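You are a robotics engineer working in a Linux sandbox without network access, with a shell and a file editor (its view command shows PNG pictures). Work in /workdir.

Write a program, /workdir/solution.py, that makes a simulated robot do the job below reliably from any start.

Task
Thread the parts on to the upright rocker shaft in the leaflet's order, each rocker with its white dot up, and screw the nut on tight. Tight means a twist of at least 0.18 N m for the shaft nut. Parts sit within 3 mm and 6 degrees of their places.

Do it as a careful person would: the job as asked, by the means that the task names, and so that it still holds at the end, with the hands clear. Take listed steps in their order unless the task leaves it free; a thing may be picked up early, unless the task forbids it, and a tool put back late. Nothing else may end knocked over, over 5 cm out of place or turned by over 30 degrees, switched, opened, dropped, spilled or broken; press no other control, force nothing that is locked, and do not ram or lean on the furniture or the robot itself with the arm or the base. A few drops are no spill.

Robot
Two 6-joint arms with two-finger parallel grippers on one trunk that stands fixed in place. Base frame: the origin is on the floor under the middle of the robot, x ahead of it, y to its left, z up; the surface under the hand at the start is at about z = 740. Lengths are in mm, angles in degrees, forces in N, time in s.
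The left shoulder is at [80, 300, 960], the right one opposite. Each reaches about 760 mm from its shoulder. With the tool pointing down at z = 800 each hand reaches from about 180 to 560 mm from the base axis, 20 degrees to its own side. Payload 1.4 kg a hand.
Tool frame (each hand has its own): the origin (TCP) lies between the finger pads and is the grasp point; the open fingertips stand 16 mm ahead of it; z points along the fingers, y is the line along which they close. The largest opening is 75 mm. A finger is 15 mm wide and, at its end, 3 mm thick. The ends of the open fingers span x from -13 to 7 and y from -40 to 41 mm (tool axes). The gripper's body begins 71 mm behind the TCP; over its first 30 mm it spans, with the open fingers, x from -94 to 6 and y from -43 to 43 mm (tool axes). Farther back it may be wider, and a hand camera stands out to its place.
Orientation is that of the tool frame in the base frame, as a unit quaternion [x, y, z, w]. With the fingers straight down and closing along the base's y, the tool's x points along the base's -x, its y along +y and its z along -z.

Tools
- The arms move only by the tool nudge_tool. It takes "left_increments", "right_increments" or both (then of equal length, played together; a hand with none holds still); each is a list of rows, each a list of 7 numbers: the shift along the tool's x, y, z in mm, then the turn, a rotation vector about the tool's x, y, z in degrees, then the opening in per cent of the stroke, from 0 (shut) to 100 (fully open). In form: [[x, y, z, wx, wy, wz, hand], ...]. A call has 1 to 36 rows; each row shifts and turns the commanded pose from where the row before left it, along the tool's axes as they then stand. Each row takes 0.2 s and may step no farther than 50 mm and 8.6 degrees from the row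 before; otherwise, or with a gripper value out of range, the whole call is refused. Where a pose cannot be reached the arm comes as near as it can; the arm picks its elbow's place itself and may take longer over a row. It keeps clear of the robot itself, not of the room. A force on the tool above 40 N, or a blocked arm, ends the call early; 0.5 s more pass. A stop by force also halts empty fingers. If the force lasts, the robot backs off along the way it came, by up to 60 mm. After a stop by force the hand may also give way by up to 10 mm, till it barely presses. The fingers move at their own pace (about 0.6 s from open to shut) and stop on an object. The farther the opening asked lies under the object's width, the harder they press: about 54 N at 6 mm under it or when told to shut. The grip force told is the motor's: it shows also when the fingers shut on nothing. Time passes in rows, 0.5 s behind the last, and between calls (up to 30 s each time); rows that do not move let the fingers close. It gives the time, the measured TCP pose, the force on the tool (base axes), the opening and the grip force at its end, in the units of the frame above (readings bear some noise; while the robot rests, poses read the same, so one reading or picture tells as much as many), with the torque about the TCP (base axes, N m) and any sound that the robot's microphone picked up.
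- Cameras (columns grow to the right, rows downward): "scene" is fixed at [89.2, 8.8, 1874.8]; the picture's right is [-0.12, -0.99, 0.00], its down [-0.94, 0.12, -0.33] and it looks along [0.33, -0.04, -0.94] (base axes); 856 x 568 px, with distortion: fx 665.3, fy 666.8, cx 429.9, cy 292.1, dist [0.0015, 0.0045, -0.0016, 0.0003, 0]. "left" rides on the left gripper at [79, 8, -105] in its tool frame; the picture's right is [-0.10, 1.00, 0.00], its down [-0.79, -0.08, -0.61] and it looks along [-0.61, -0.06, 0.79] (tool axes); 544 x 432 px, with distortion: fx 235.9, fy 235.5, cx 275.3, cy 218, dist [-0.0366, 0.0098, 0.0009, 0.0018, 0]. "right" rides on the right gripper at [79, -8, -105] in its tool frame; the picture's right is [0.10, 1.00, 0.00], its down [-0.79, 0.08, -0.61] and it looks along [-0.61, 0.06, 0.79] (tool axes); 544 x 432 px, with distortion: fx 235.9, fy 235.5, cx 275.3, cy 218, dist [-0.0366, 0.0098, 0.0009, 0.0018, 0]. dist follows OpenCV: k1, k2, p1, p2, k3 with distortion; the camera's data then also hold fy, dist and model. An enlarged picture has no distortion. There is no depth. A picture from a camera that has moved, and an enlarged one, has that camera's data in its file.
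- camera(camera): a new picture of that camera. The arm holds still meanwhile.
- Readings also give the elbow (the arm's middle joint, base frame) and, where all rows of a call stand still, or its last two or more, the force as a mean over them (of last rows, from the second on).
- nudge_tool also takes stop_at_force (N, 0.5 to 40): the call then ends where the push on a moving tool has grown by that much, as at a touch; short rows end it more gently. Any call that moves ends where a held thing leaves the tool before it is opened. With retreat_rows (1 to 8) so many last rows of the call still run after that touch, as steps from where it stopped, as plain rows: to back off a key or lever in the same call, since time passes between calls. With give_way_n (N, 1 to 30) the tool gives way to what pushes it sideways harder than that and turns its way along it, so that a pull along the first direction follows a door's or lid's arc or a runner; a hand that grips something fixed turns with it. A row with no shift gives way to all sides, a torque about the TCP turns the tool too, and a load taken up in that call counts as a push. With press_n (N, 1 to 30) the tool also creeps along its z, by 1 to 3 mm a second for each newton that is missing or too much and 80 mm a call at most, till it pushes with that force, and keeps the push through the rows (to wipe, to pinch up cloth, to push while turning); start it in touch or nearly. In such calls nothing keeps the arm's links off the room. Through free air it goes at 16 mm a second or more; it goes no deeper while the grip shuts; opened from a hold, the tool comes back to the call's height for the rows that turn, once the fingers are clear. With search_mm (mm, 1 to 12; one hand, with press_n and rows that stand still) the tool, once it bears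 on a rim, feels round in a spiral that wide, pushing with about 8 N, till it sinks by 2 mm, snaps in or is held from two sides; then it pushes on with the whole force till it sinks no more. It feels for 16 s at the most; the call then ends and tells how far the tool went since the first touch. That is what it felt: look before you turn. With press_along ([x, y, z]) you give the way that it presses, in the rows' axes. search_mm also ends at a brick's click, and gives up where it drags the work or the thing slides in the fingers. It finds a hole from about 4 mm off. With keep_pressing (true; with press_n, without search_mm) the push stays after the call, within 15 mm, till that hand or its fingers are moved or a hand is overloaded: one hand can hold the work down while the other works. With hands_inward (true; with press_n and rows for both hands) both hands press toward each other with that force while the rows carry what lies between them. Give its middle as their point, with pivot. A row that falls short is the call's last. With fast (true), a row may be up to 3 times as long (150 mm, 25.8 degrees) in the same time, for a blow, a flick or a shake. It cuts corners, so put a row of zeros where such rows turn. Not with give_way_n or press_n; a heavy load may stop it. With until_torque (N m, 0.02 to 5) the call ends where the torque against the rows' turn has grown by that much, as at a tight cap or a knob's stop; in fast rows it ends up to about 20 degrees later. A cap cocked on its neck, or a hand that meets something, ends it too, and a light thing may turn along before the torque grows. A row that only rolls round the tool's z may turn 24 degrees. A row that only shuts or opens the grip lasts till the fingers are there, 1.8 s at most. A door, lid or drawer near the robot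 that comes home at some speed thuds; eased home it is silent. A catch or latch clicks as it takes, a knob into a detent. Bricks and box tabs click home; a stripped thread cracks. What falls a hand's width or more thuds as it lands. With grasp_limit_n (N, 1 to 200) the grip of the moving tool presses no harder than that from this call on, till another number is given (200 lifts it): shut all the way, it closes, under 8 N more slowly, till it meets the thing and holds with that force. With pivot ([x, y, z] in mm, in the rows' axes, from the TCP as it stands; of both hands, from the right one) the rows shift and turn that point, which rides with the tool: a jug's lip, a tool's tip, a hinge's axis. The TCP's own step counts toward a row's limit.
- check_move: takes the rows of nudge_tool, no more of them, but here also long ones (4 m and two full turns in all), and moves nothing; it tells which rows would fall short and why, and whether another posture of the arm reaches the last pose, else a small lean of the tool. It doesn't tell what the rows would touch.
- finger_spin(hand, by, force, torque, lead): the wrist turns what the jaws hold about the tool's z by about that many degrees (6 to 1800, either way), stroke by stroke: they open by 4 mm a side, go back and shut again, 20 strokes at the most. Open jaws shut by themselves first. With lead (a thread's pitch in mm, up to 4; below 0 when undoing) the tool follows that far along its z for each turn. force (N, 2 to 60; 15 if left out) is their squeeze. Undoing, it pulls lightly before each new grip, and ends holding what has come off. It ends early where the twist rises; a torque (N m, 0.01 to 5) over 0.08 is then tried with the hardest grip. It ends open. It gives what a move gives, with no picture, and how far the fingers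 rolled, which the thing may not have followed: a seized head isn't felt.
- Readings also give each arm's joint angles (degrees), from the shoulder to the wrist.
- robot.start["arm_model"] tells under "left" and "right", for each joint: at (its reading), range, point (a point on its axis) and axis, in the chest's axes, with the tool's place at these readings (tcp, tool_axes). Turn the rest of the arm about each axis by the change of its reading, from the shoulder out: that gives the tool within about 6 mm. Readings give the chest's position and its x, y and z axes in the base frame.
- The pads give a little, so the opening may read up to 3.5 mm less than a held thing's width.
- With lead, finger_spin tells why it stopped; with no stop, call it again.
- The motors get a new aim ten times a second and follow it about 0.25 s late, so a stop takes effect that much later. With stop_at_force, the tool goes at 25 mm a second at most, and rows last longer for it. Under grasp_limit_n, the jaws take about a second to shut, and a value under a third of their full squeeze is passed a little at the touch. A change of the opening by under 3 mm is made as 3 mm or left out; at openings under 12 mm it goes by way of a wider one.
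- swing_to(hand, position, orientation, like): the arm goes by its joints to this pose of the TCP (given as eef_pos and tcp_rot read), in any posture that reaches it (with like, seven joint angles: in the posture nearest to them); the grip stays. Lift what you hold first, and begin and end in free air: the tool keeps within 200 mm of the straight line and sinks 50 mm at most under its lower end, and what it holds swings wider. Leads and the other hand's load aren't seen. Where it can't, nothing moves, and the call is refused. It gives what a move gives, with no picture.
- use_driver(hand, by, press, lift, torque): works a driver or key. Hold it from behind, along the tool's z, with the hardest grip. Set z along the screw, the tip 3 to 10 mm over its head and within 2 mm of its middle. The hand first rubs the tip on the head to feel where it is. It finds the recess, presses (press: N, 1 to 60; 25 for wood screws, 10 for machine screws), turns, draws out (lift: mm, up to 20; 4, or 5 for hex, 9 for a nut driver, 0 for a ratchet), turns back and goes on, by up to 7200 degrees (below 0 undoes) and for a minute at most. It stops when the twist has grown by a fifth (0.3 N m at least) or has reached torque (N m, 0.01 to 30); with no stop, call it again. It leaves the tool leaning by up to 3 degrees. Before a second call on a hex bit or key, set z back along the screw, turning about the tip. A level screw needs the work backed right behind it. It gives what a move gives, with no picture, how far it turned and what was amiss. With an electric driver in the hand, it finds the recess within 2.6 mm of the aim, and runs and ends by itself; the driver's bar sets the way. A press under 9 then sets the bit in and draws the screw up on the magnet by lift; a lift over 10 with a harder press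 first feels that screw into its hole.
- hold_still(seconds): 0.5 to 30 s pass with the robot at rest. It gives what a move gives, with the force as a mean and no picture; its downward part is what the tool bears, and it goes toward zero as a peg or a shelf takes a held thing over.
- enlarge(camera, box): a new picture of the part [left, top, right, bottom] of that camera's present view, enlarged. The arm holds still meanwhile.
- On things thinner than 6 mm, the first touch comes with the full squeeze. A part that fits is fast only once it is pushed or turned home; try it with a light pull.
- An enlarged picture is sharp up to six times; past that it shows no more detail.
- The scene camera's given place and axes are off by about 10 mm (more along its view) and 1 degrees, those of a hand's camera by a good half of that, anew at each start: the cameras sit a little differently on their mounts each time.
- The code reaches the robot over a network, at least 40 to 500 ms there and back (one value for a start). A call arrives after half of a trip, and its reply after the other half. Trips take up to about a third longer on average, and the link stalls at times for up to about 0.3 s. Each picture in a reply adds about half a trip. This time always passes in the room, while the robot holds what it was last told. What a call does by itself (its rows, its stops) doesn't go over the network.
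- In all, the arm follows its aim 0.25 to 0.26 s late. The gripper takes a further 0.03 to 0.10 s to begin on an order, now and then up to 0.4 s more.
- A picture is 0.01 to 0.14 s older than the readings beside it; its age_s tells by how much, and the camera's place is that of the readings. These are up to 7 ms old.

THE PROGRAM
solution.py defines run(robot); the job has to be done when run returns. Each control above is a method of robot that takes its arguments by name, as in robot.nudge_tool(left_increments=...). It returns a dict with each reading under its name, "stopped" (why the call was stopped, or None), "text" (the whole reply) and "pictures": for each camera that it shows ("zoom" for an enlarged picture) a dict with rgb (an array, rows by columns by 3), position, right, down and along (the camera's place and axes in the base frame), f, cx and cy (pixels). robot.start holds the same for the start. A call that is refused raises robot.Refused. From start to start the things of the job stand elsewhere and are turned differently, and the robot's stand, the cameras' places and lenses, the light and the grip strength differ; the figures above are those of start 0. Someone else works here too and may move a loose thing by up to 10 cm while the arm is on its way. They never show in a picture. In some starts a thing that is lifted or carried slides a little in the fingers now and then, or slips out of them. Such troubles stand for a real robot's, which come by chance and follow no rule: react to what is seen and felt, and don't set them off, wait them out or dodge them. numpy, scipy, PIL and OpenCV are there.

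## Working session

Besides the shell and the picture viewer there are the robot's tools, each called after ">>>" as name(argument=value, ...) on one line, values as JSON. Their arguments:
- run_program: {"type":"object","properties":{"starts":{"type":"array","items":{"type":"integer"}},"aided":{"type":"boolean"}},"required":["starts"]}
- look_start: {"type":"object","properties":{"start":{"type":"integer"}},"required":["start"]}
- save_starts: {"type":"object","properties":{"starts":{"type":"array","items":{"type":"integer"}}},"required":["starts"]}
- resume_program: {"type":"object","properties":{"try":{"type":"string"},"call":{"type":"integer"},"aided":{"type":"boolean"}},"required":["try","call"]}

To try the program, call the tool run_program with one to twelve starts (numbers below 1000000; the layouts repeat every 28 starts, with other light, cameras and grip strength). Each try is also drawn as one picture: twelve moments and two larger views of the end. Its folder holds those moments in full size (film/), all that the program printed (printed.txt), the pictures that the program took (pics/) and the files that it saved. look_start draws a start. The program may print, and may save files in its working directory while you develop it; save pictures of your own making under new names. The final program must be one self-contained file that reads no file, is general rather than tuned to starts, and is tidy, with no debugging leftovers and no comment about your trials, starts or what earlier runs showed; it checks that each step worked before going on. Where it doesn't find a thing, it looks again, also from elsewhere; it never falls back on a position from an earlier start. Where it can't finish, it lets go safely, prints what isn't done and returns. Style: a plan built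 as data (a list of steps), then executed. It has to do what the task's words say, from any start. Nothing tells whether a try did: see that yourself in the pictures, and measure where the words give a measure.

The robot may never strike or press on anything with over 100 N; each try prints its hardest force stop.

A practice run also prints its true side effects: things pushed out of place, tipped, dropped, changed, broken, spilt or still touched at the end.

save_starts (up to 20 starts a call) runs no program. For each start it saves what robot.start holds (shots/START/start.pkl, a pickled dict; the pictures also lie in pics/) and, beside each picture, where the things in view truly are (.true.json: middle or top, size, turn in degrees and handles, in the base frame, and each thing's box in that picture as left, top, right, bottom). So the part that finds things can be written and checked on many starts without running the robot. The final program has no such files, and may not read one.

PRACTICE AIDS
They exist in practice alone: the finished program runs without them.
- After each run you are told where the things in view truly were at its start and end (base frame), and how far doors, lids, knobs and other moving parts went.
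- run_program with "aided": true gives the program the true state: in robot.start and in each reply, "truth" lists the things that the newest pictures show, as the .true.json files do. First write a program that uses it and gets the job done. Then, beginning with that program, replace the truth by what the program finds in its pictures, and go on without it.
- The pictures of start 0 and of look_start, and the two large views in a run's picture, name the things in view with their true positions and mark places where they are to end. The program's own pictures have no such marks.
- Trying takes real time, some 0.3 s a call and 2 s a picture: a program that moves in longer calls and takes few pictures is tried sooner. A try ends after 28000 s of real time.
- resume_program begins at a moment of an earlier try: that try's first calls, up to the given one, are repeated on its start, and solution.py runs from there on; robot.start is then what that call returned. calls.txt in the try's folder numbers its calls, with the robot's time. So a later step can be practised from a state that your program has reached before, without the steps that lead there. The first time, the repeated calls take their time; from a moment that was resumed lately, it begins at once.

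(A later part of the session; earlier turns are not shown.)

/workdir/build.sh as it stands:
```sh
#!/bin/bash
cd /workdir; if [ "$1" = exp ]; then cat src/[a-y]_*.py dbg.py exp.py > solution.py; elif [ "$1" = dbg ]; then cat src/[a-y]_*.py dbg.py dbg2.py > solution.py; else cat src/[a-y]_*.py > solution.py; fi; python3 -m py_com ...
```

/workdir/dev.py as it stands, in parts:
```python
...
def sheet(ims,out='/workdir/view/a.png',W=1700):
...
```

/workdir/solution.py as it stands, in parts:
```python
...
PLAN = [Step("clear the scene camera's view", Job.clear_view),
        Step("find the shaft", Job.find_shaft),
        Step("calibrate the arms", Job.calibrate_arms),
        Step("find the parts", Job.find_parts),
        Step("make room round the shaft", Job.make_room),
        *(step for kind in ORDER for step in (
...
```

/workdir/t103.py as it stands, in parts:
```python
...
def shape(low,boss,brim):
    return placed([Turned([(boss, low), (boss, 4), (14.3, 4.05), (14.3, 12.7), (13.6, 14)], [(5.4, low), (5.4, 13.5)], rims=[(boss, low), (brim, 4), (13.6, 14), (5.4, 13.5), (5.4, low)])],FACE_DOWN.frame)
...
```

View /workdir/view/a.png

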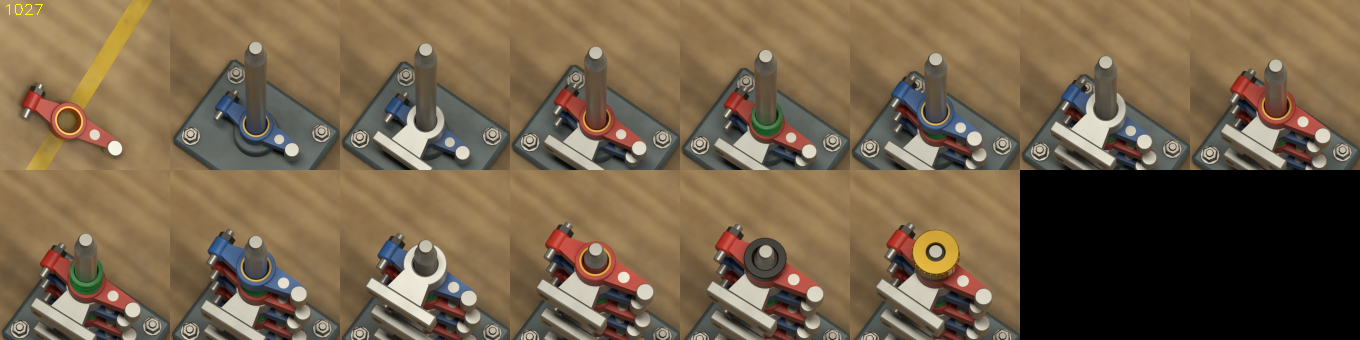

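>>> run_program(starts=[1035,1036,1037,1038,1039,1040,1041,1042])

```text
start 1035: the program ran to its end; ended at 1277 s after 594 calls; force stops 0; side effects: none; picture: runs/086_start1035/film.png
truly, at the start (base frame, mm): inlet rocker middle [378.0, -43.0, 747.0], turned -169.0 degrees; shaft pedestal middle [541.0, 30.0, 749.0], turned -162.0 degrees; exhaust rocker middle [271.0, -36.0, 747.0], turned -132.0 degrees; spacer spring middle [538.0, 169.0, 750.0], turned -82.0 degrees; inlet rocker middle [300.0, 266.0, 747.0], turned 15.0 degrees; shaft pedestal middle [359.0, -150.0, 749.0], turned 97.0 degrees; exhaust rocker middle [332.0, -245.0, 747.0], turned 96.0 degrees; spacer spring middle [357.0, 150.0, 750.0], turned -124.0 degrees; inlet rocker middle [439.0, 258.0, 747.0], turned -68.0 degrees; shaft pedestal middle [290.0, 66.0, 749.0], turned -44.0 degrees; exhaust rocker middle [499.0, -97.0, 747.0], turned 178.0 degrees; end collar middle [590.0, 175.0, 744.0], turned 100.0 degrees; shaft nut middle [491.0, 178.0, 747.0], turned 68.0 degrees; new nozzle middle [435.0, -330.0, 767.0], turned 90.0 degrees; new spacer middle [345.0, -330.0, 746.0], turned 90.0 degrees; rusty spacer middle [535.0, -330.0, 746.0], turned 90.0 degrees
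truly, at the end (base frame, mm): inlet rocker middle [405.0, 37.0, 843.0], turned -90.0 degrees; shaft pedestal middle [396.0, 40.0, 859.0], turned -90.0 degrees; exhaust rocker middle [406.0, 36.0, 941.0], turned -90.0 degrees; spacer spring middle [405.0, 40.0, 892.0], turned -136.0 degrees; inlet rocker middle [405.0, 37.0, 909.0], turned -91.0 degrees; shaft pedestal middle [396.0, 40.0, 925.0], turned -91.0 degrees; exhaust rocker middle [406.0, 35.0, 875.0], turned -90.0 degrees; spacer spring middle [405.0, 40.0, 826.0], turned -155.0 degrees; inlet rocker middle [406.0, 38.0, 777.0], turned -88.0 degrees; shaft pedestal middle [396.0, 40.0, 793.0], turned -89.0 degrees; exhaust rocker middle [406.0, 36.0, 809.0], turned -88.0 degrees; end collar middle [405.0, 40.0, 952.0], turned 26.0 degrees; shaft nut middle [405.0, 40.0, 963.0], turned 39.0 degrees; new spacer middle [345.0, -330.0, 746.0], turned 90.0 degrees; right spares cupboard door middle [479.0, 688.0, 920.0], turned to 0.0 degrees (shut 0.0, open 105.0)
truly, parts that move: right spares cupboard door turns from 0 (shut) to 105 (open) degrees: 0 at the start, 0 to 0 on the way, 0 at the end

start 1036: the program ran to its end; ended at 1468 s after 636 calls; force stops 0; side effects: none; picture: runs/086_start1036/film.png
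truly, at the start (base frame, mm): inlet rocker middle [346.0, -67.0, 747.0], turned -80.0 degrees; shaft pedestal middle [657.0, -161.0, 749.0], turned -23.0 degrees; exhaust rocker middle [399.0, -400.0, 747.0], turned 170.0 degrees; spacer spring middle [352.0, 98.0, 750.0], turned -87.0 degrees; inlet rocker middle [493.0, 109.0, 747.0], turned 135.0 degrees; shaft pedestal middle [484.0, -419.0, 749.0], turned -110.0 degrees; exhaust rocker middle [451.0, -292.0, 747.0], turned 150.0 degrees; spacer spring middle [420.0, -33.0, 750.0], turned -115.0 degrees; inlet rocker middle [486.0, 9.0, 747.0], turned -66.0 degrees; shaft pedestal middle [649.0, 25.0, 749.0], turned -65.0 degrees; exhaust rocker middle [587.0, -348.0, 747.0], turned 113.0 degrees; end collar middle [573.0, -224.0, 744.0], turned 168.0 degrees; shaft nut middle [329.0, -185.0, 747.0], turned -61.0 degrees; new spacer middle [445.0, -480.0, 746.0], turned 90.0 degrees; new nozzle middle [535.0, -480.0, 767.0], turned 90.0 degrees; right spares cupboard door middle [579.0, 538.0, 920.0], turned to 0.0 degrees (shut 0.0, open 105.0)
truly, at the end (base frame, mm): inlet rocker middle [506.0, -112.0, 777.0], turned -89.0 degrees; shaft pedestal middle [496.0, -110.0, 859.0], turned -91.0 degrees; exhaust rocker middle [506.0, -114.0, 809.0], turned -89.0 degrees; spacer spring middle [505.0, -110.0, 826.0], turned -128.0 degrees; inlet rocker middle [505.0, -112.0, 908.0], turned -91.0 degrees; shaft pedestal middle [496.0, -110.0, 793.0], turned -90.0 degrees; exhaust rocker middle [506.0, -114.0, 875.0], turned -90.0 degrees; spacer spring middle [505.0, -110.0, 892.0], turned -159.0 degrees; inlet rocker middle [506.0, -112.0, 843.0], turned -90.0 degrees; shaft pedestal middle [496.0, -110.0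, 924.0], turned -92.0 degrees; exhaust rocker middle [506.0, -114.0, 940.0], turned -92.0 degrees; end collar middle [505.0, -110.0, 951.0], turned 155.0 degrees; shaft nut middle [505.0, -110.0, 962.0], turned -151.0 degrees; new spacer middle [445.0, -480.0, 746.0], turned 90.0 degrees
truly, parts that move: right spares cupboard door turns from 0 (shut) to 105 (open) degrees: 0 at the start, 0 to 0 on the way, 0 at the end
thread on a pedestal: the pedestal is not where it lay

start 1037: the program ran to its end; ended at 1643 s after 758 calls; force stops 0; side effects: none; picture: runs/086_start1037/film.png
truly, at the start (base frame, mm): inlet rocker middle [328.0, -122.0, 747.0], turned 132.0 degrees; shaft pedestal middle [619.0, -9.0, 749.0], turned 156.0 degrees; exhaust rocker middle [390.0, -262.0, 747.0], turned 1.0 degrees; spacer spring middle [364.0, 125.0, 750.0], turned -72.0 degrees; inlet rocker middle [527.0, 100.0, 747.0], turned 99.0 degrees; shaft pedestal middle [402.0, -357.0, 749.0], turned -149.0 degrees; exhaust rocker middle [513.0, -189.0, 747.0], turned -13.0 degrees; spacer spring middle [414.0, -168.0, 750.0], turned 9.0 degrees; inlet rocker middle [464.0, 54.0, 747.0], turned 90.0 degrees; shaft pedestal middle [692.0, 101.0, 749.0], turned -168.0 degrees; exhaust rocker middle [586.0, -106.0, 747.0], turned 84.0 degrees; end collar middle [355.0, 78.0, 744.0], turned -51.0 degrees; shaft nut middle [347.0, -16.0, 747.0], turned -24.0 degrees; new spacer middle [395.0, -430.0, 746.0], turned 90.0 degrees; new nozzle middle [485.0, -430.0, 767.0], turned 90.0 degrees; sooty nozzle middle [595.0, -510.0, 767.0], turned 90.0 degrees
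truly, at the end (base frame, mm): inlet rocker middle [456.0, -62.0, 777.0], turned -88.0 degrees; shaft pedestal middle [446.0, -60.0, 859.0], turned -91.0 degrees; exhaust rocker middle [456.0, -64.0, 875.0], turned -89.0 degrees; spacer spring middle [455.0, -60.0, 826.0], turned -133.0 degrees; inlet rocker middle [456.0, -62.0, 843.0], turned -90.0 degrees; shaft pedestal middle [446.0, -60.0, 925.0], turned -91.0 degrees; exhaust rocker middle [455.0, -65.0, 809.0], turned -89.0 degrees; spacer spring middle [455.0, -60.0, 892.0], turned -32.0 degrees; inlet rocker middle [456.0, -62.0, 909.0], turned -89.0 degrees; shaft pedestal middle [446.0, -60.0, 793.0], turned -89.0 degrees; exhaust rocker middle [456.0, -64.0, 941.0], turned -91.0 degrees; end collar middle [455.0, -60.0, 951.0], turned -105.0 degrees; shaft nut middle [455.0, -60.0, 962.0], turned -74.0 degrees; new spacer middle [395.0, -430.0, 746.0], turned 90.0 degrees; right spares cupboard door middle [529.0, 588.0, 920.0], turned to 0.0 degrees (shut 0.0, open 105.0)
truly, parts that move: right spares cupboard door turns from 0 (shut) to 105 (open) degrees: 0 at the start, 0 to 0 on the way, 0 at the end
thread on a blue inlet rocker: the blue inlet rocker is not where it lay

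start 1038: the program ran to its end; ended at 1599 s after 619 calls; force stops 0; side effects: none; picture: runs/086_start1038/film.png
truly, at the start (base frame, mm): inlet rocker middle [512.0, 92.0, 747.0], turned 135.0 degrees; shaft pedestal middle [320.0, 188.0, 749.0], turned -82.0 degrees; exhaust rocker middle [274.0, -207.0, 747.0], turned 136.0 degrees; spacer spring middle [309.0, 36.0, 750.0], turned -92.0 degrees; inlet rocker middle [639.0, 214.0, 747.0], turned -34.0 degrees; shaft pedestal middle [296.0, -109.0, 749.0], turned 145.0 degrees; exhaust rocker middle [454.0, -214.0, 747.0], turned -167.0 degrees; spacer spring middle [291.0, 265.0, 750.0], turned -9.0 degrees; inlet rocker middle [500.0, -68.0, 747.0], turned 6.0 degrees; shaft pedestal middle [429.0, 177.0, 749.0], turned 31.0 degrees; exhaust rocker middle [534.0, -235.0, 747.0], turned -89.0 degrees; end collar middle [500.0, -15.0, 744.0], turned -62.0 degrees; shaft nut middle [579.0, 0.0, 747.0], turned -127.0 degrees; new nozzle middle [435.0, -330.0, 767.0], turned 90.0 degrees; new spacer middle [345.0, -330.0, 746.0], turned 90.0 degrees; rusty spacer middle [535.0, -330.0, 746.0], turned 90.0 degrees
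truly, at the end (base frame, mm): inlet rocker middle [405.0, 38.0, 909.0], turned -91.0 degrees; shaft pedestal middle [396.0, 40.0, 793.0], turned -90.0 degrees; exhaust rocker middle [406.0, 36.0, 875.0], turned -89.0 degrees; spacer spring middle [405.0, 40.0, 826.0], turned -109.0 degrees; inlet rocker middle [405.0, 38.0, 777.0], turned -88.0 degrees; shaft pedestal middle [396.0, 41.0, 859.0], turned -91.0 degrees; exhaust rocker middle [406.0, 35.0, 809.0], turned -88.0 degrees; spacer spring middle [405.0, 40.0, 892.0], turned -64.0 degrees; inlet rocker middle [406.0, 38.0, 843.0], turned -90.0 degrees; shaft pedestal middle [396.0, 40.0, 925.0], turned -90.0 degrees; exhaust rocker middle [406.0, 36.0, 941.0], turned -90.0 degrees; end collar middle [405.0, 40.0, 951.0], turned -82.0 degrees; shaft nut middle [405.0, 40.0, 962.0], turned -137.0 degrees; new spacer middle [345.0, -330.0, 746.0], turned 90.0 degrees; right spares cupboard door middle [479.0, 688.0, 920.0], turned to 0.0 degrees (shut 0.0, open 105.0)
truly, parts that move: right spares cupboard door turns from 0 (shut) to 105 (open) degrees: 0 at the start, 0 to 0 on the way, 0 at the end

start 1039: the program ran to its end; ended at 1740 s after 707 calls; force stops 0; side effects: none; picture: runs/086_start1039/film.png
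truly, at the start (base frame, mm): inlet rocker middle [277.0, 207.0, 747.0], turned -75.0 degrees; shaft pedestal middle [655.0, 350.0, 749.0], turned 11.0 degrees; exhaust rocker middle [296.0, -23.0, 747.0], turned -17.0 degrees; spacer spring middle [561.0, 93.0, 750.0], turned 175.0 degrees; inlet rocker middle [338.0, 370.0, 747.0], turned 25.0 degrees; shaft pedestal middle [409.0, -103.0, 749.0], turned 55.0 degrees; exhaust rocker middle [265.0, -105.0, 747.0], turned -51.0 degrees; spacer spring middle [507.0, 22.0, 750.0], turned 141.0 degrees; inlet rocker middle [573.0, 285.0, 747.0], turned 93.0 degrees; shaft pedestal middle [389.0, 284.0, 749.0], turned 100.0 degrees; exhaust rocker middle [337.0, 47.0, 747.0], turned 157.0 degrees; end collar middle [589.0, 381.0, 744.0], turned 14.0 degrees; shaft nut middle [488.0, -212.0, 747.0], turned -112.0 degrees; new nozzle middle [435.0, -230.0, 767.0], turned 90.0 degrees; new spacer middle [345.0, -230.0, 746.0], turned 90.0 degrees; sooty nozzle middle [545.0, -310.0, 767.0], turned 90.0 degrees
truly, at the end (base frame, mm): inlet rocker middle [405.0, 138.0, 777.0], turned -90.0 degrees; shaft pedestal middle [396.0, 140.0, 925.0], turned -90.0 degrees; exhaust rocker middle [406.0, 136.0, 941.0], turned -90.0 degrees; spacer spring middle [405.0, 140.0, 826.0], turned 138.0 degrees; inlet rocker middle [406.0, 138.0, 843.0], turned -89.0 degrees; shaft pedestal middle [396.0, 140.0, 859.0], turned -89.0 degrees; exhaust rocker middle [406.0, 136.0, 875.0], turned -90.0 degrees; spacer spring middle [405.0, 140.0, 892.0], turned 91.0 degrees; inlet rocker middle [406.0, 137.0, 909.0], turned -90.0 degrees; shaft pedestal middle [396.0, 140.0, 793.0], turned -89.0 degrees; exhaust rocker middle [406.0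, 136.0, 809.0], turned -89.0 degrees; end collar middle [406.0, 140.0, 952.0], turned -73.0 degrees; shaft nut middle [405.0, 140.0, 963.0], turned -13.0 degrees; scrap tray middle [405.0, -650.0, 755.0], turned -90.0 degrees
truly, parts that move: right spares cupboard door turns from 0 (shut) to 105 (open) degrees: 0 at the start, 0 to 0 on the way, 0 at the end
thread on a red exhaust rocker: the red exhaust rocker is not where it lay

start 1040: the program ran to its end; ended at 1407 s after 535 calls; force stops 0; side effects: none; picture: runs/086_start1040/film.png
truly, at the start (base frame, mm): inlet rocker middle [490.0, 239.0, 747.0], turned -82.0 degrees; shaft pedestal middle [535.0, 42.0, 749.0], turned 102.0 degrees; exhaust rocker middle [273.0, 112.0, 747.0], turned 20.0 degrees; spacer spring middle [563.0, 239.0, 750.0], turned 23.0 degrees; inlet rocker middle [458.0, 72.0, 747.0], turned -92.0 degrees; shaft pedestal middle [426.0, -29.0, 749.0], turned -101.0 degrees; exhaust rocker middle [474.0, -189.0, 747.0], turned 76.0 degrees; spacer spring middle [229.0, 314.0, 750.0], turned -19.0 degrees; inlet rocker middle [544.0, 109.0, 747.0], turned -170.0 degrees; shaft pedestal middle [330.0, 223.0, 749.0], turned -57.0 degrees; exhaust rocker middle [571.0, -174.0, 747.0], turned 127.0 degrees; end collar middle [336.0, -10.0, 744.0], turned 96.0 degrees; shaft nut middle [275.0, -58.0, 747.0], turned 142.0 degrees; new nozzle middle [435.0, -280.0, 767.0], turned 90.0 degrees; new spacer middle [345.0, -280.0, 746.0], turned 90.0 degrees; rusty spacer middle [535.0, -280.0, 746.0], turned 90.0 degrees
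truly, at the end (base frame, mm): inlet rocker middle [405.0, 88.0, 777.0], turned -88.0 degrees; shaft pedestal middle [535.0, 42.0, 749.0], turned 102.0 degrees; exhaust rocker middle [405.0, 86.0, 875.0], turned -86.0 degrees; spacer spring middle [405.0, 90.0, 826.0], turned -42.0 degrees; inlet rocker middle [458.0, 72.0, 747.0], turned -92.0 degrees; shaft pedestal middle [396.0, 90.0, 793.0], turned -89.0 degrees; exhaust rocker middle [460.0, -158.0, 747.0], turned 65.0 degrees; spacer spring middle [405.0, 90.0, 892.0], turned -151.0 degrees; inlet rocker middle [406.0, 88.0, 843.0], turned -87.0 degrees; shaft pedestal middle [396.0, 90.0, 859.0], turned -88.0 degrees; exhaust rocker middle [406.0, 86.0, 809.0], turned -89.0 degrees; end collar middle [336.0, -10.0, 744.0], turned 96.0 degrees; shaft nut middle [275.0, -58.0, 747.0], turned 142.0 degrees; new spacer middle [345.0, -280.0, 746.0], turned 90.0 degrees; scrap tray middle [405.0, -700.0, 755.0], turned -90.0 degrees; right spares cupboard door middle [479.0, 738.0, 920.0], turned to 0.0 degrees (shut 0.0, open 105.0)
truly, parts that move: right spares cupboard door turns from 0 (shut) to 105 (open) degrees: 0 at the start, 0 to 0 on the way, 0 at the end
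thread on a blue inlet rocker: the blue inlet rocker is not where it lay
thread on a blue inlet rocker: no hand can take a blue inlet rocker from where it lies
thread on a blue inlet rocker: no hand can take a blue inlet rocker from where it lies
thread on a blue inlet rocker: no hand can take a blue inlet rocker from where it lies
thread on a blue inlet rocker: no hand can take a blue inlet rocker from where it lies
thread on a blue inlet rocker: no hand can take a blue inlet rocker from where it lies
thread on a blue inlet rocker: no hand can take a blue inlet rocker from where it lies
thread on a blue inlet rocker: no hand can take a blue inlet rocker from where it lies
thread on a blue inlet rocker: no hand can take a blue inlet rocker from where it lies
thread on a blue inlet rocker: no hand can take a blue inlet rocker from where it lies
thread on a blue inlet rocker: no hand can take a blue inlet rocker from where it lies
thread on a blue inlet rocker: no hand can take a blue inlet rocker from where it lies
thread on a blue inlet rocker: no hand can take a blue inlet rocker from where it lies
Not done: thread on a blue inlet rocker, set the blue inlet rocker in its place, thread on a pedestal, set the pedestal in its place, thread on a red exhaust rocker, set the red exhaust rocker in its place, thread on a collar, set the collar in its place, start the nut on its thread, screw the nut on tight

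start 1041: the program ran to its end; ended at 1633 s after 661 calls; force stops 0; side effects: none; picture: runs/086_start1041/film.png
truly, at the start (base frame, mm): inlet rocker middle [507.0, 150.0, 747.0], turned -83.0 degrees; shaft pedestal middle [441.0, 193.0, 749.0], turned -119.0 degrees; exhaust rocker middle [558.0, -87.0, 747.0], turned 44.0 degrees; spacer spring middle [378.0, -4.0, 750.0], turned 160.0 degrees; inlet rocker middle [642.0, 117.0, 747.0], turned -8.0 degrees; shaft pedestal middle [491.0, -233.0, 749.0], turned 111.0 degrees; exhaust rocker middle [449.0, -42.0, 747.0], turned 154.0 degrees; spacer spring middle [726.0, 169.0, 750.0], turned 118.0 degrees; inlet rocker middle [674.0, -20.0, 747.0], turned 87.0 degrees; shaft pedestal middle [545.0, 280.0, 749.0], turned 27.0 degrees; exhaust rocker middle [447.0, -142.0, 747.0], turned 148.0 degrees; end collar middle [424.0, -249.0, 744.0], turned 153.0 degrees; shaft nut middle [454.0, 100.0, 747.0], turned -24.0 degrees; new spacer middle [495.0, -330.0, 746.0], turned 90.0 degrees; new nozzle middle [585.0, -330.0, 767.0], turned 90.0 degrees; rusty spacer middle [685.0, -330.0, 746.0], turned 90.0 degrees
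truly, at the end (base frame, mm): inlet rocker middle [556.0, 38.0, 777.0], turned -90.0 degrees; shaft pedestal middle [546.0, 40.0, 793.0], turned -90.0 degrees; exhaust rocker middle [556.0, 36.0, 941.0], turned -91.0 degrees; spacer spring middle [555.0, 40.0, 826.0], turned 167.0 degrees; inlet rocker middle [556.0, 37.0, 843.0], turned -90.0 degrees; shaft pedestal middle [546.0, 40.0, 859.0], turned -90.0 degrees; exhaust rocker middle [556.0, 35.0, 809.0], turned -89.0 degrees; spacer spring middle [555.0, 40.0, 892.0], turned 73.0 degrees; inlet rocker middle [556.0, 37.0, 909.0], turned -91.0 degrees; shaft pedestal middle [546.0, 40.0, 925.0], turned -91.0 degrees; exhaust rocker middle [556.0, 36.0, 875.0], turned -91.0 degrees; end collar middle [555.0, 40.0, 952.0], turned 150.0 degrees; shaft nut middle [555.0, 40.0, 962.0], turned -55.0 degrees
truly, parts that move: right spares cupboard door turns from 0 (shut) to 105 (open) degrees: 0 at the start, 0 to 0 on the way, 0 at the end

start 1042: the program ran to its end; ended at 1332 s after 605 calls; force stops 0; side effects: none; picture: runs/086_start1042/film.png
truly, at the start (base frame, mm): inlet rocker middle [494.0, 176.0, 747.0], turned 116.0 degrees; shaft pedestal middle [288.0, -48.0, 749.0], turned 166.0 degrees; exhaust rocker middle [287.0, 95.0, 747.0], turned 65.0 degrees; spacer spring middle [370.0, 191.0, 750.0], turned 145.0 degrees; inlet rocker middle [518.0, 50.0, 747.0], turned 46.0 degrees; shaft pedestal middle [257.0, -187.0, 749.0], turned 127.0 degrees; exhaust rocker middle [434.0, -175.0, 747.0], turned 17.0 degrees; spacer spring middle [597.0, -25.0, 750.0], turned 135.0 degrees; inlet rocker middle [311.0, 229.0, 747.0], turned -86.0 degrees; shaft pedestal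 middle [486.0, -102.0, 749.0], turned 163.0 degrees; exhaust rocker middle [389.0, -114.0, 747.0], turned 165.0 degrees; end collar middle [264.0, 275.0, 744.0], turned -10.0 degrees; shaft nut middle [549.0, -97.0, 747.0], turned -81.0 degrees; new nozzle middle [435.0, -330.0, 767.0], turned 90.0 degrees; new spacer middle [345.0, -330.0, 746.0], turned 90.0 degrees; rusty spacer middle [535.0, -330.0, 746.0], turned 90.0 degrees
truly, at the end (base frame, mm): inlet rocker middle [405.0, 38.0, 908.0], turned -92.0 degrees; shaft pedestal middle [396.0, 40.0, 793.0], turned -90.0 degrees; exhaust rocker middle [405.0, 35.0, 875.0], turned -90.0 degrees; spacer spring middle [405.0, 40.0, 826.0], turned 104.0 degrees; inlet rocker middle [405.0, 37.0, 843.0], turned -92.0 degrees; shaft pedestal middle [396.0, 40.0, 859.0], turned -92.0 degrees; exhaust rocker middle [406.0, 36.0, 940.0], turned -93.0 degrees; spacer spring middle [405.0, 40.0, 892.0], turned 123.0 degrees; inlet rocker middle [406.0, 38.0, 777.0], turned -89.0 degrees; shaft pedestal middle [396.0, 40.0, 924.0], turned -93.0 degrees; exhaust rocker middle [406.0, 36.0, 809.0], turned -89.0 degrees; end collar middle [405.0, 40.0, 951.0], turned -79.0 degrees; shaft nut middle [405.0, 40.0, 962.0], turned -118.0 degrees; new spacer middle [345.0, -330.0, 746.0], turned 90.0 degrees; right spares cupboard door middle [479.0, 688.0, 920.0], turned to 0.0 degrees (shut 0.0, open 105.0)
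truly, parts that move: right spares cupboard door turns from 0 (shut) to 105 (open) degrees: 0 at the start, 0 to 0 on the way, 0 at the end
```

>>> run_program(starts=[1043,1044,1045,1046,1047,1048,1049,1050])

```text
start 1043: the program ran to its end; ended at 1328 s after 634 calls; force stops 0; side effects: none; picture: runs/087_start1043/film.png
truly, at the start (base frame, mm): inlet rocker middle [312.0, -110.0, 747.0], turned 91.0 degrees; shaft pedestal middle [512.0, 102.0, 749.0], turned -69.0 degrees; exhaust rocker middle [376.0, -352.0, 747.0], turned 130.0 degrees; spacer spring middle [596.0, -223.0, 750.0], turned 17.0 degrees; inlet rocker middle [308.0, 29.0, 747.0], turned -92.0 degrees; shaft pedestal middle [572.0, -134.0, 749.0], turned -34.0 degrees; exhaust rocker middle [346.0, -211.0, 747.0], turned 88.0 degrees; spacer spring middle [518.0, -358.0, 750.0], turned 145.0 degrees; inlet rocker middle [384.0, -86.0, 747.0], turned -61.0 degrees; shaft pedestal middle [491.0, 12.0, 749.0], turned 101.0 degrees; exhaust rocker middle [474.0, -244.0, 747.0], turned -26.0 degrees; end collar middle [550.0, -263.0, 744.0], turned 75.0 degrees; shaft nut middle [390.0, -425.0, 747.0], turned -96.0 degrees; new spacer middle [395.0, -480.0, 746.0], turned 90.0 degrees; new nozzle middle [485.0, -480.0, 767.0], turned 90.0 degrees; rusty spacer middle [585.0, -480.0, 746.0], turned 90.0 degrees
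truly, at the end (base frame, mm): inlet rocker middle [455.0, -112.0, 909.0], turned -89.0 degrees; shaft pedestal middle [445.0, -110.0, 859.0], turned -89.0 degrees; exhaust rocker middle [456.0, -114.0, 809.0], turned -88.0 degrees; spacer spring middle [455.0, -110.0, 892.0], turned 17.0 degrees; inlet rocker middle [456.0, -112.0, 777.0], turned -89.0 degrees; shaft pedestal middle [446.0, -110.0, 793.0], turned -88.0 degrees; exhaust rocker middle [456.0, -114.0, 941.0], turned -88.0 degrees; spacer spring middle [455.0, -110.0, 826.0], turned 159.0 degrees; inlet rocker middle [456.0, -112.0, 843.0], turned -90.0 degrees; shaft pedestal middle [446.0, -110.0, 925.0], turned -89.0 degrees; exhaust rocker middle [455.0, -115.0, 875.0], turned -92.0 degrees; end collar middle [456.0, -110.0, 952.0], turned 69.0 degrees; shaft nut middle [455.0, -110.0, 962.0], turned -73.0 degrees; new spacer middle [395.0, -480.0, 746.0], turned 90.0 degrees; right spares cupboard door middle [529.0, 538.0, 920.0], turned to 0.0 degrees (shut 0.0, open 105.0)
truly, parts that move: right spares cupboard door turns from 0 (shut) to 105 (open) degrees: 0 at the start, 0 to 0 on the way, 0 at the end

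start 1044: the program ran to its end; ended at 1323 s after 620 calls; force stops 0; side effects: none; picture: runs/087_start1044/film.png
truly, at the start (base frame, mm): inlet rocker middle [261.0, 205.0, 747.0], turned 115.0 degrees; shaft pedestal middle [472.0, 262.0, 749.0], turned -10.0 degrees; exhaust rocker middle [414.0, -214.0, 747.0], turned -35.0 degrees; spacer spring middle [335.0, 227.0, 750.0], turned -108.0 degrees; inlet rocker middle [303.0, 315.0, 747.0], turned -32.0 degrees; shaft pedestal middle [556.0, -57.0, 749.0], turned 3.0 degrees; exhaust rocker middle [564.0, 59.0, 747.0], turned 118.0 degrees; spacer spring middle [298.0, 81.0, 750.0], turned 140.0 degrees; inlet rocker middle [397.0, -40.0, 747.0], turned -142.0 degrees; shaft pedestal middle [394.0, 335.0, 749.0], turned -38.0 degrees; exhaust rocker middle [506.0, 159.0, 747.0], turned 109.0 degrees; end collar middle [430.0, 201.0, 744.0], turned 180.0 degrees; shaft nut middle [293.0, -19.0, 747.0], turned 100.0 degrees; new nozzle middle [435.0, -280.0, 767.0], turned 90.0 degrees; new spacer middle [345.0, -280.0, 746.0], turned 90.0 degrees; rusty spacer middle [535.0, -280.0, 746.0], turned 90.0 degrees
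truly, at the end (base frame, mm): inlet rocker middle [406.0, 87.0, 909.0], turned -90.0 degrees; shaft pedestal middle [395.0, 90.0, 859.0], turned -90.0 degrees; exhaust rocker middle [406.0, 86.0, 809.0], turned -89.0 degrees; spacer spring middle [405.0, 90.0, 892.0], turned -155.0 degrees; inlet rocker middle [406.0, 87.0, 843.0], turned -89.0 degrees; shaft pedestal middle [396.0, 90.0, 925.0], turned -91.0 degrees; exhaust rocker middle [406.0, 86.0, 875.0], turned -90.0 degrees; spacer spring middle [405.0, 89.0, 826.0], turned 117.0 degrees; inlet rocker middle [406.0, 88.0, 777.0], turned -89.0 degrees; shaft pedestal middle [395.0, 90.0, 793.0], turned -89.0 degrees; exhaust rocker middle [406.0, 86.0, 941.0], turned -91.0 degrees; end collar middle [406.0, 90.0, 951.0], turned 116.0 degrees; shaft nut middle [405.0, 90.0, 962.0], turned 102.0 degrees; scrap tray middle [405.0, -700.0, 755.0], turned -90.0 degrees; new spacer middle [345.0, -280.0, 746.0], turned 90.0 degrees; right spares cupboard door middle [479.0, 738.0, 920.0], turned to 0.0 degrees (shut 0.0, open 105.0)
truly, parts that move: right spares cupboard door turns from 0 (shut) to 105 (open) degrees: 0 at the start, 0 to 0 on the way, 0 at the end

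start 1045: the program ran to its end; ended at 1576 s after 706 calls; force stops 0; side effects: none; picture: runs/087_start1045/film.png
truly, at the start (base frame, mm): inlet rocker middle [436.0, -27.0, 747.0], turned -11.0 degrees; shaft pedestal middle [424.0, 88.0, 749.0], turned 128.0 degrees; exhaust rocker middle [302.0, -415.0, 747.0], turned -175.0 degrees; spacer spring middle [413.0, -231.0, 750.0], turned -126.0 degrees; inlet rocker middle [328.0, 109.0, 747.0], turned -30.0 degrees; shaft pedestal middle [530.0, -5.0, 749.0], turned -129.0 degrees; exhaust rocker middle [625.0, -350.0, 747.0], turned -175.0 degrees; spacer spring middle [275.0, -120.0, 750.0], turned 34.0 degrees; inlet rocker middle [433.0, -298.0, 747.0], turned 54.0 degrees; shaft pedestal middle [531.0, 105.0, 749.0], turned -73.0 degrees; exhaust rocker middle [260.0, -257.0, 747.0], turned -58.0 degrees; end collar middle [336.0, 9.0, 744.0], turned 131.0 degrees; shaft nut middle [498.0, -144.0, 747.0], turned 81.0 degrees; new nozzle middle [435.0, -480.0, 767.0], turned 90.0 degrees; new spacer middle [345.0, -480.0, 746.0], turned 90.0 degrees; rusty spacer middle [535.0, -480.0, 746.0], turned 90.0 degrees
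truly, at the end (base frame, mm): inlet rocker middle [406.0, -112.0, 909.0], turned -89.0 degrees; shaft pedestal middle [396.0, -110.0, 925.0], turned -89.0 degrees; exhaust rocker middle [406.0, -115.0, 941.0], turned -90.0 degrees; spacer spring middle [405.0, -110.0, 826.0], turned -150.0 degrees; inlet rocker middle [406.0, -113.0, 777.0], turned -90.0 degrees; shaft pedestal middle [396.0, -110.0, 793.0], turned -90.0 degrees; exhaust rocker middle [406.0, -114.0, 875.0], turned -89.0 degrees; spacer spring middle [406.0, -110.0, 892.0], turned -62.0 degrees; inlet rocker middle [406.0, -112.0, 843.0], turned -90.0 degrees; shaft pedestal middle [396.0, -110.0, 859.0], turned -91.0 degrees; exhaust rocker middle [406.0, -114.0, 809.0], turned -89.0 degrees; end collar middle [405.0, -110.0, 952.0], turned 57.0 degrees; shaft nut middle [405.0, -110.0, 963.0], turned 43.0 degrees; new spacer middle [345.0, -480.0, 746.0], turned 90.0 degrees; right spares cupboard door middle [479.0, 538.0, 920.0], turned to 0.0 degrees (shut 0.0, open 105.0); new nozzle middle [435.0, -480.0, 767.0], turned 90.0 degrees
truly, parts that move: right spares cupboard door turns from 0 (shut) to 105 (open) degrees: 0 at the start, 0 to 0 on the way, 0 at the end
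thread on a blue inlet rocker: the blue inlet rocker is not where it lay

start 1046: the program ran to its end; ended at 1419 s after 623 calls; force stops 0; side effects: none; picture: runs/087_start1046/film.png
truly, at the start (base frame, mm): inlet rocker middle [508.0, 92.0, 747.0], turned 22.0 degrees; shaft pedestal middle [382.0, 257.0, 749.0], turned -105.0 degrees; exhaust rocker middle [343.0, -222.0, 747.0], turned -54.0 degrees; spacer spring middle [262.0, -182.0, 750.0], turned -114.0 degrees; inlet rocker middle [618.0, 252.0, 747.0], turned 80.0 degrees; shaft pedestal middle [448.0, -141.0, 749.0], turned -173.0 degrees; exhaust rocker middle [318.0, -74.0, 747.0], turned 179.0 degrees; spacer spring middle [321.0, 97.0, 750.0], turned -11.0 degrees; inlet rocker middle [309.0, 167.0, 747.0], turned 20.0 degrees; shaft pedestal middle [548.0, 260.0, 749.0], turned -169.0 degrees; exhaust rocker middle [529.0, 163.0, 747.0], turned 180.0 degrees; end collar middle [521.0, -28.0, 744.0], turned -42.0 degrees; shaft nut middle [531.0, -127.0, 747.0], turned 172.0 degrees; new nozzle middle [435.0, -330.0, 767.0], turned 90.0 degrees; new spacer middle [345.0, -330.0, 746.0], turned 90.0 degrees; rusty spacer middle [535.0, -330.0, 746.0], turned 90.0 degrees
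truly, at the end (base frame, mm): inlet rocker middle [405.0, 38.0, 777.0], turned -90.0 degrees; shaft pedestal middle [396.0, 40.0, 793.0], turned -90.0 degrees; exhaust rocker middle [406.0, 36.0, 809.0], turned -89.0 degrees; spacer spring middle [405.0, 40.0, 892.0], turned -109.0 degrees; inlet rocker middle [405.0, 38.0, 909.0], turned -90.0 degrees; shaft pedestal middle [396.0, 40.0, 925.0], turned -90.0 degrees; exhaust rocker middle [406.0, 36.0, 875.0], turned -90.0 degrees; spacer spring middle [405.0, 40.0, 826.0], turned -47.0 degrees; inlet rocker middle [406.0, 37.0, 843.0], turned -90.0 degrees; shaft pedestal middle [396.0, 40.0, 859.0], turned -90.0 degrees; exhaust rocker middle [406.0, 36.0, 941.0], turned -90.0 degrees; end collar middle [405.0, 40.0, 952.0], turned -43.0 degrees; shaft nut middle [405.0, 40.0, 963.0], turned -174.0 degrees; new spacer middle [345.0, -330.0, 746.0], turned 90.0 degrees; right spares cupboard door middle [479.0, 688.0, 920.0], turned to 0.0 degrees (shut 0.0, open 105.0)
truly, parts that move: right spares cupboard door turns from 0 (shut) to 105 (open) degrees: 0 at the start, 0 to 0 on the way, 0 at the end

start 1047: the program ran to its end; ended at 1419 s after 680 calls; force stops 0; side effects: none; picture: runs/087_start1047/film.png
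truly, at the start (base frame, mm): inlet rocker middle [471.0, 7.0, 747.0], turned 122.0 degrees; shaft pedestal middle [595.0, -136.0, 749.0], turned -170.0 degrees; exhaust rocker middle [304.0, -100.0, 747.0], turned 69.0 degrees; spacer spring middle [411.0, 111.0, 750.0], turned -108.0 degrees; inlet rocker middle [541.0, 58.0, 747.0], turned -92.0 degrees; shaft pedestal middle [264.0, -229.0, 749.0], turned -111.0 degrees; exhaust rocker middle [561.0, -278.0, 747.0], turned -176.0 degrees; spacer spring middle [388.0, -363.0, 750.0], turned 52.0 degrees; inlet rocker middle [574.0, -53.0, 747.0], turned 101.0 degrees; shaft pedestal middle [483.0, -140.0, 749.0], turned 24.0 degrees; exhaust rocker middle [477.0, -275.0, 747.0], turned 120.0 degrees; end collar middle [380.0, -204.0, 744.0], turned 37.0 degrees; shaft nut middle [471.0, -358.0, 747.0], turned 24.0 degrees; new nozzle middle [435.0, -480.0, 767.0], turned 90.0 degrees; new spacer middle [345.0, -480.0, 746.0], turned 90.0 degrees; rusty spacer middle [535.0, -480.0, 746.0], turned 90.0 degrees
truly, at the end (base frame, mm): inlet rocker middle [405.0, -112.0, 843.0], turned -91.0 degrees; shaft pedestal middle [396.0, -110.0, 859.0], turned -91.0 degrees; exhaust rocker middle [406.0, -114.0, 941.0], turned -91.0 degrees; spacer spring middle [405.0, -110.0, 892.0], turned -172.0 degrees; inlet rocker middle [406.0, -112.0, 777.0], turned -89.0 degrees; shaft pedestal middle [396.0, -110.0, 925.0], turned -91.0 degrees; exhaust rocker middle [405.0, -115.0, 809.0], turned -90.0 degrees; spacer spring middle [405.0, -110.0, 826.0], turned 57.0 degrees; inlet rocker middle [405.0, -112.0, 909.0], turned -90.0 degrees; shaft pedestal middle [396.0, -110.0, 793.0], turned -89.0 degrees; exhaust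 rocker middle [406.0, -114.0, 875.0], turned -89.0 degrees; end collar middle [405.0, -110.0, 951.0], turned -45.0 degrees; shaft nut middle [405.0, -110.0, 962.0], turned 20.0 degrees; new spacer middle [345.0, -480.0, 746.0], turned 90.0 degrees; right spares cupboard door middle [479.0, 538.0, 920.0], turned to 0.0 degrees (shut 0.0, open 105.0); new nozzle middle [435.0, -480.0, 767.0], turned 90.0 degrees
truly, parts that move: right spares cupboard door turns from 0 (shut) to 105 (open) degrees: 0 at the start, 0 to 0 on the way, 0 at the end
thread on a spring: the spring is not where it lay

start 1048: the program ran to its end; ended at 1851 s after 727 calls; force stops 0; side effects: none; picture: runs/087_start1048/film.png
truly, at the start (base frame, mm): inlet rocker middle [543.0, -93.0, 747.0], turned 30.0 degrees; shaft pedestal middle [558.0, 104.0, 749.0], turned 171.0 degrees; exhaust rocker middle [327.0, -83.0, 747.0], turned -66.0 degrees; spacer spring middle [249.0, 66.0, 750.0], turned -31.0 degrees; inlet rocker middle [443.0, 102.0, 747.0], turned -75.0 degrees; shaft pedestal middle [489.0, -304.0, 749.0], turned 135.0 degrees; exhaust rocker middle [339.0, -335.0, 747.0], turned 25.0 degrees; spacer spring middle [254.0, -44.0, 750.0], turned 167.0 degrees; inlet rocker middle [381.0, 158.0, 747.0], turned 102.0 degrees; shaft pedestal middle [302.0, 148.0, 749.0], turned -118.0 degrees; exhaust rocker middle [348.0, -179.0, 747.0], turned -163.0 degrees; end collar middle [481.0, -26.0, 744.0], turned -41.0 degrees; shaft nut middle [577.0, -237.0, 747.0], turned -178.0 degrees; new nozzle middle [435.0, -430.0, 767.0], turned 90.0 degrees; new spacer middle [345.0, -430.0, 746.0], turned 90.0 degrees; sooty nozzle middle [545.0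, -510.0, 767.0], turned 90.0 degrees
truly, at the end (base frame, mm): inlet rocker middle [405.0, -63.0, 843.0], turned -89.0 degrees; shaft pedestal middle [396.0, -60.0, 859.0], turned -90.0 degrees; exhaust rocker middle [406.0, -64.0, 809.0], turned -89.0 degrees; spacer spring middle [405.0, -60.0, 892.0], turned -20.0 degrees; inlet rocker middle [405.0, -62.0, 777.0], turned -90.0 degrees; shaft pedestal middle [396.0, -60.0, 925.0], turned -90.0 degrees; exhaust rocker middle [406.0, -64.0, 941.0], turned -90.0 degrees; spacer spring middle [405.0, -60.0, 826.0], turned 179.0 degrees; inlet rocker middle [406.0, -62.0, 909.0], turned -89.0 degrees; shaft pedestal middle [396.0, -60.0, 793.0], turned -89.0 degrees; exhaust rocker middle [406.0, -65.0, 875.0], turned -89.0 degrees; end collar middle [405.0, -60.0, 952.0], turned -133.0 degrees; shaft nut middle [405.0, -60.0, 963.0], turned -162.0 degrees; new spacer middle [345.0, -430.0, 746.0], turned 90.0 degrees; right spares cupboard door middle [479.0, 588.0, 920.0], turned to 0.0 degrees (shut 0.0, open 105.0); new nozzle middle [435.0, -430.0, 767.0], turned 90.0 degrees
truly, parts that move: right spares cupboard door turns from 0 (shut) to 105 (open) degrees: 0 at the start, 0 to 0 on the way, 0 at the end
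thread on a spring: the spring is not where it lay
thread on a blue inlet rocker: the left hand was stopped: stopped in row 7 (left hand): the held thing left the tool; the commanded pose is now the measured one
thread on a red exhaust rocker: the right hand was stopped: row 12 (row 12: the arm would meet the other arm; short by 19.0 mm and 1.0 degrees)

start 1049: the program ran to its end; ended at 1395 s after 667 calls; force stops 0; side effects: none; picture: runs/087_start1049/film.png
truly, at the start (base frame, mm): inlet rocker middle [316.0, 102.0, 747.0], turned 129.0 degrees; shaft pedestal middle [602.0, 298.0, 749.0], turned 81.0 degrees; exhaust rocker middle [400.0, -164.0, 747.0], turned -88.0 degrees; spacer spring middle [355.0, -11.0, 750.0], turned -56.0 degrees; inlet rocker middle [372.0, 235.0, 747.0], turned -57.0 degrees; shaft pedestal middle [486.0, 241.0, 749.0], turned 29.0 degrees; exhaust rocker middle [296.0, -185.0, 747.0], turned -167.0 degrees; spacer spring middle [272.0, 196.0, 750.0], turned -153.0 degrees; inlet rocker middle [583.0, 70.0, 747.0], turned -38.0 degrees; shaft pedestal middle [479.0, 317.0, 749.0], turned 105.0 degrees; exhaust rocker middle [549.0, -12.0, 747.0], turned 140.0 degrees; end collar middle [617.0, -83.0, 744.0], turned -93.0 degrees; shaft nut middle [338.0, -63.0, 747.0], turned -178.0 degrees; new nozzle middle [435.0, -280.0, 767.0], turned 90.0 degrees; new spacer middle [345.0, -280.0, 746.0], turned 90.0 degrees; rusty spacer middle [535.0, -280.0, 746.0], turned 90.0 degrees
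truly, at the end (base frame, mm): inlet rocker middle [406.0, 88.0, 909.0], turned -89.0 degrees; shaft pedestal middle [395.0, 90.0, 793.0], turned -90.0 degrees; exhaust rocker middle [406.0, 86.0, 809.0], turned -90.0 degrees; spacer spring middle [405.0, 90.0, 826.0], turned -76.0 degrees; inlet rocker middle [405.0, 87.0, 843.0], turned -89.0 degrees; shaft pedestal middle [396.0, 90.0, 925.0], turned -89.0 degrees; exhaust rocker middle [406.0, 86.0, 941.0], turned -90.0 degrees; spacer spring middle [405.0, 90.0, 892.0], turned 165.0 degrees; inlet rocker middle [405.0, 88.0, 777.0], turned -89.0 degrees; shaft pedestal middle [396.0, 90.0, 859.0], turned -89.0 degrees; exhaust rocker middle [406.0, 86.0, 875.0], turned -89.0 degrees; end collar middle [405.0, 90.0, 952.0], turned -81.0 degrees; shaft nut middle [405.0, 90.0, 963.0], turned -170.0 degrees; new spacer middle [345.0, -280.0, 746.0], turned 90.0 degrees; scrap tray middle [405.0, -700.0, 755.0], turned -90.0 degrees; right spares cupboard door middle [479.0, 738.0, 920.0], turned to 0.0 degrees (shut 0.0, open 105.0)
truly, parts that move: right spares cupboard door turns from 0 (shut) to 105 (open) degrees: 0 at the start, 0 to 0 on the way, 0 at the end

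start 1050: the program ran to its end; ended at 1484 s after 670 calls; force stops 0; side effects: none; picture: runs/087_start1050/film.png
truly, at the start (base frame, mm): inlet rocker middle [425.0, 107.0, 747.0], turned -83.0 degrees; shaft pedestal middle [337.0, 206.0, 749.0], turned -60.0 degrees; exhaust rocker middle [534.0, -205.0, 747.0], turned 90.0 degrees; spacer spring middle [344.0, -184.0, 750.0], turned -28.0 degrees; inlet rocker middle [493.0, 160.0, 747.0], turned 56.0 degrees; shaft pedestal middle [532.0, -297.0, 749.0], turned 156.0 degrees; exhaust rocker middle [469.0, -164.0, 747.0], turned 67.0 degrees; spacer spring middle [314.0, 132.0, 750.0], turned 84.0 degrees; inlet rocker middle [619.0, -191.0, 747.0], turned -81.0 degrees; shaft pedestal middle [603.0, -111.0, 749.0], turned -89.0 degrees; exhaust rocker middle [333.0, -43.0, 747.0], turned 135.0 degrees; end collar middle [427.0, -335.0, 744.0], turned 37.0 degrees; shaft nut middle [502.0, 83.0, 747.0], turned -119.0 degrees; new spacer middle [395.0, -380.0, 746.0], turned 90.0 degrees; new nozzle middle [485.0, -380.0, 767.0], turned 90.0 degrees; rusty spacer middle [585.0, -380.0, 746.0], turned 90.0 degrees
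truly, at the end (base frame, mm): inlet rocker middle [455.0, -12.0, 777.0], turned -89.0 degrees; shaft pedestal middle [446.0, -10.0, 793.0], turned -88.0 degrees; exhaust rocker middle [456.0, -14.0, 875.0], turned -89.0 degrees; spacer spring middle [455.0, -10.0, 892.0], turned -13.0 degrees; inlet rocker middle [455.0, -13.0, 843.0], turned -90.0 degrees; shaft pedestal middle [446.0, -10.0, 925.0], turned -90.0 degrees; exhaust rocker middle [456.0, -15.0, 941.0], turned -90.0 degrees; spacer spring middle [455.0, -10.0, 826.0], turned 39.0 degrees; inlet rocker middle [456.0, -12.0, 909.0], turned -89.0 degrees; shaft pedestal middle [446.0, -10.0, 859.0], turned -90.0 degrees; exhaust rocker middle [456.0, -14.0, 809.0], turned -90.0 degrees; end collar middle [456.0, -10.0, 952.0], turned 8.0 degrees; shaft nut middle [455.0, -10.0, 963.0], turned -163.0 degrees; new spacer middle [395.0, -380.0, 746.0], turned 90.0 degrees; right spares cupboard door middle [529.0, 638.0, 920.0], turned to 0.0 degrees (shut 0.0, open 105.0)
truly, parts that move: right spares cupboard door turns from 0 (shut) to 105 (open) degrees: 0 at the start, 0 to 0 on the way, 0 at the end
thread on a spring: the spring is not where it lay
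```

```bash
cd /workdir; r=runs/086_start1040; ls $r/pics/*.png | head -60 | xargs -n1 basename | tr '\n' ' '; python3 - <<'E'
from dev import *
import os
fs=sorted(glob.glob('runs/086_start1040/pics/*.png'),key=lambda f:int(os.path.basename(f).split('_')[0]))
ims=[cv2.imread(f) for f in fs[:12]]
sheet([cv2.resize(i,None,fx=260/i.shape[0],fy=260/i.shape[0],interpolation=cv2.INTER_AREA) for i in ims],W=1600)
E
./build.sh dbg; cat >> solution.py <<'E'

PLAN[5:]=[]
E
```

```text
000_left.png 000_right.png 000_scene.png 005_scene.png 006_zoom.png 007_scene.png 008_zoom.png 009_scene.png 010_zoom.png 011_zoom.png 013_zoom.png 015_zoom.png 016_zoom.png 018_zoom.png 020_zoom.png 022_zoom.png 023_zoom.png 025_zoom.png 026_zoom.png 028_zoom.png 029_zoom.png 031_zoom.png 032_zoom.png 034_zoom.png 035_zoom.png 037_zoom.png 038_zoom.png 040_zoom.png 041_zoom.png 045_zoom.png 046_zoom.png 048_zoom.png 049_zoom.png 052_zoom.png 054_zoom.png 058_zoom.png 059_zoom.png 062_zoom.png 063_zoom.png 065_zoom.png 068_zoom.png 071_scene.png 072_zoom.png 078_zoom.png 080_zoom.png 086_zoom.png 093_scene.png 094_zoom.png 095_zoom.png 096_zoom.png 102_zoom.png 104_zoom.png 111_zoom.png 118_scene.png 119_zoom.png 120_zoom.png 121_zoom.png 125_zoom.png 128_zoom.png 135_scene.png 
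```

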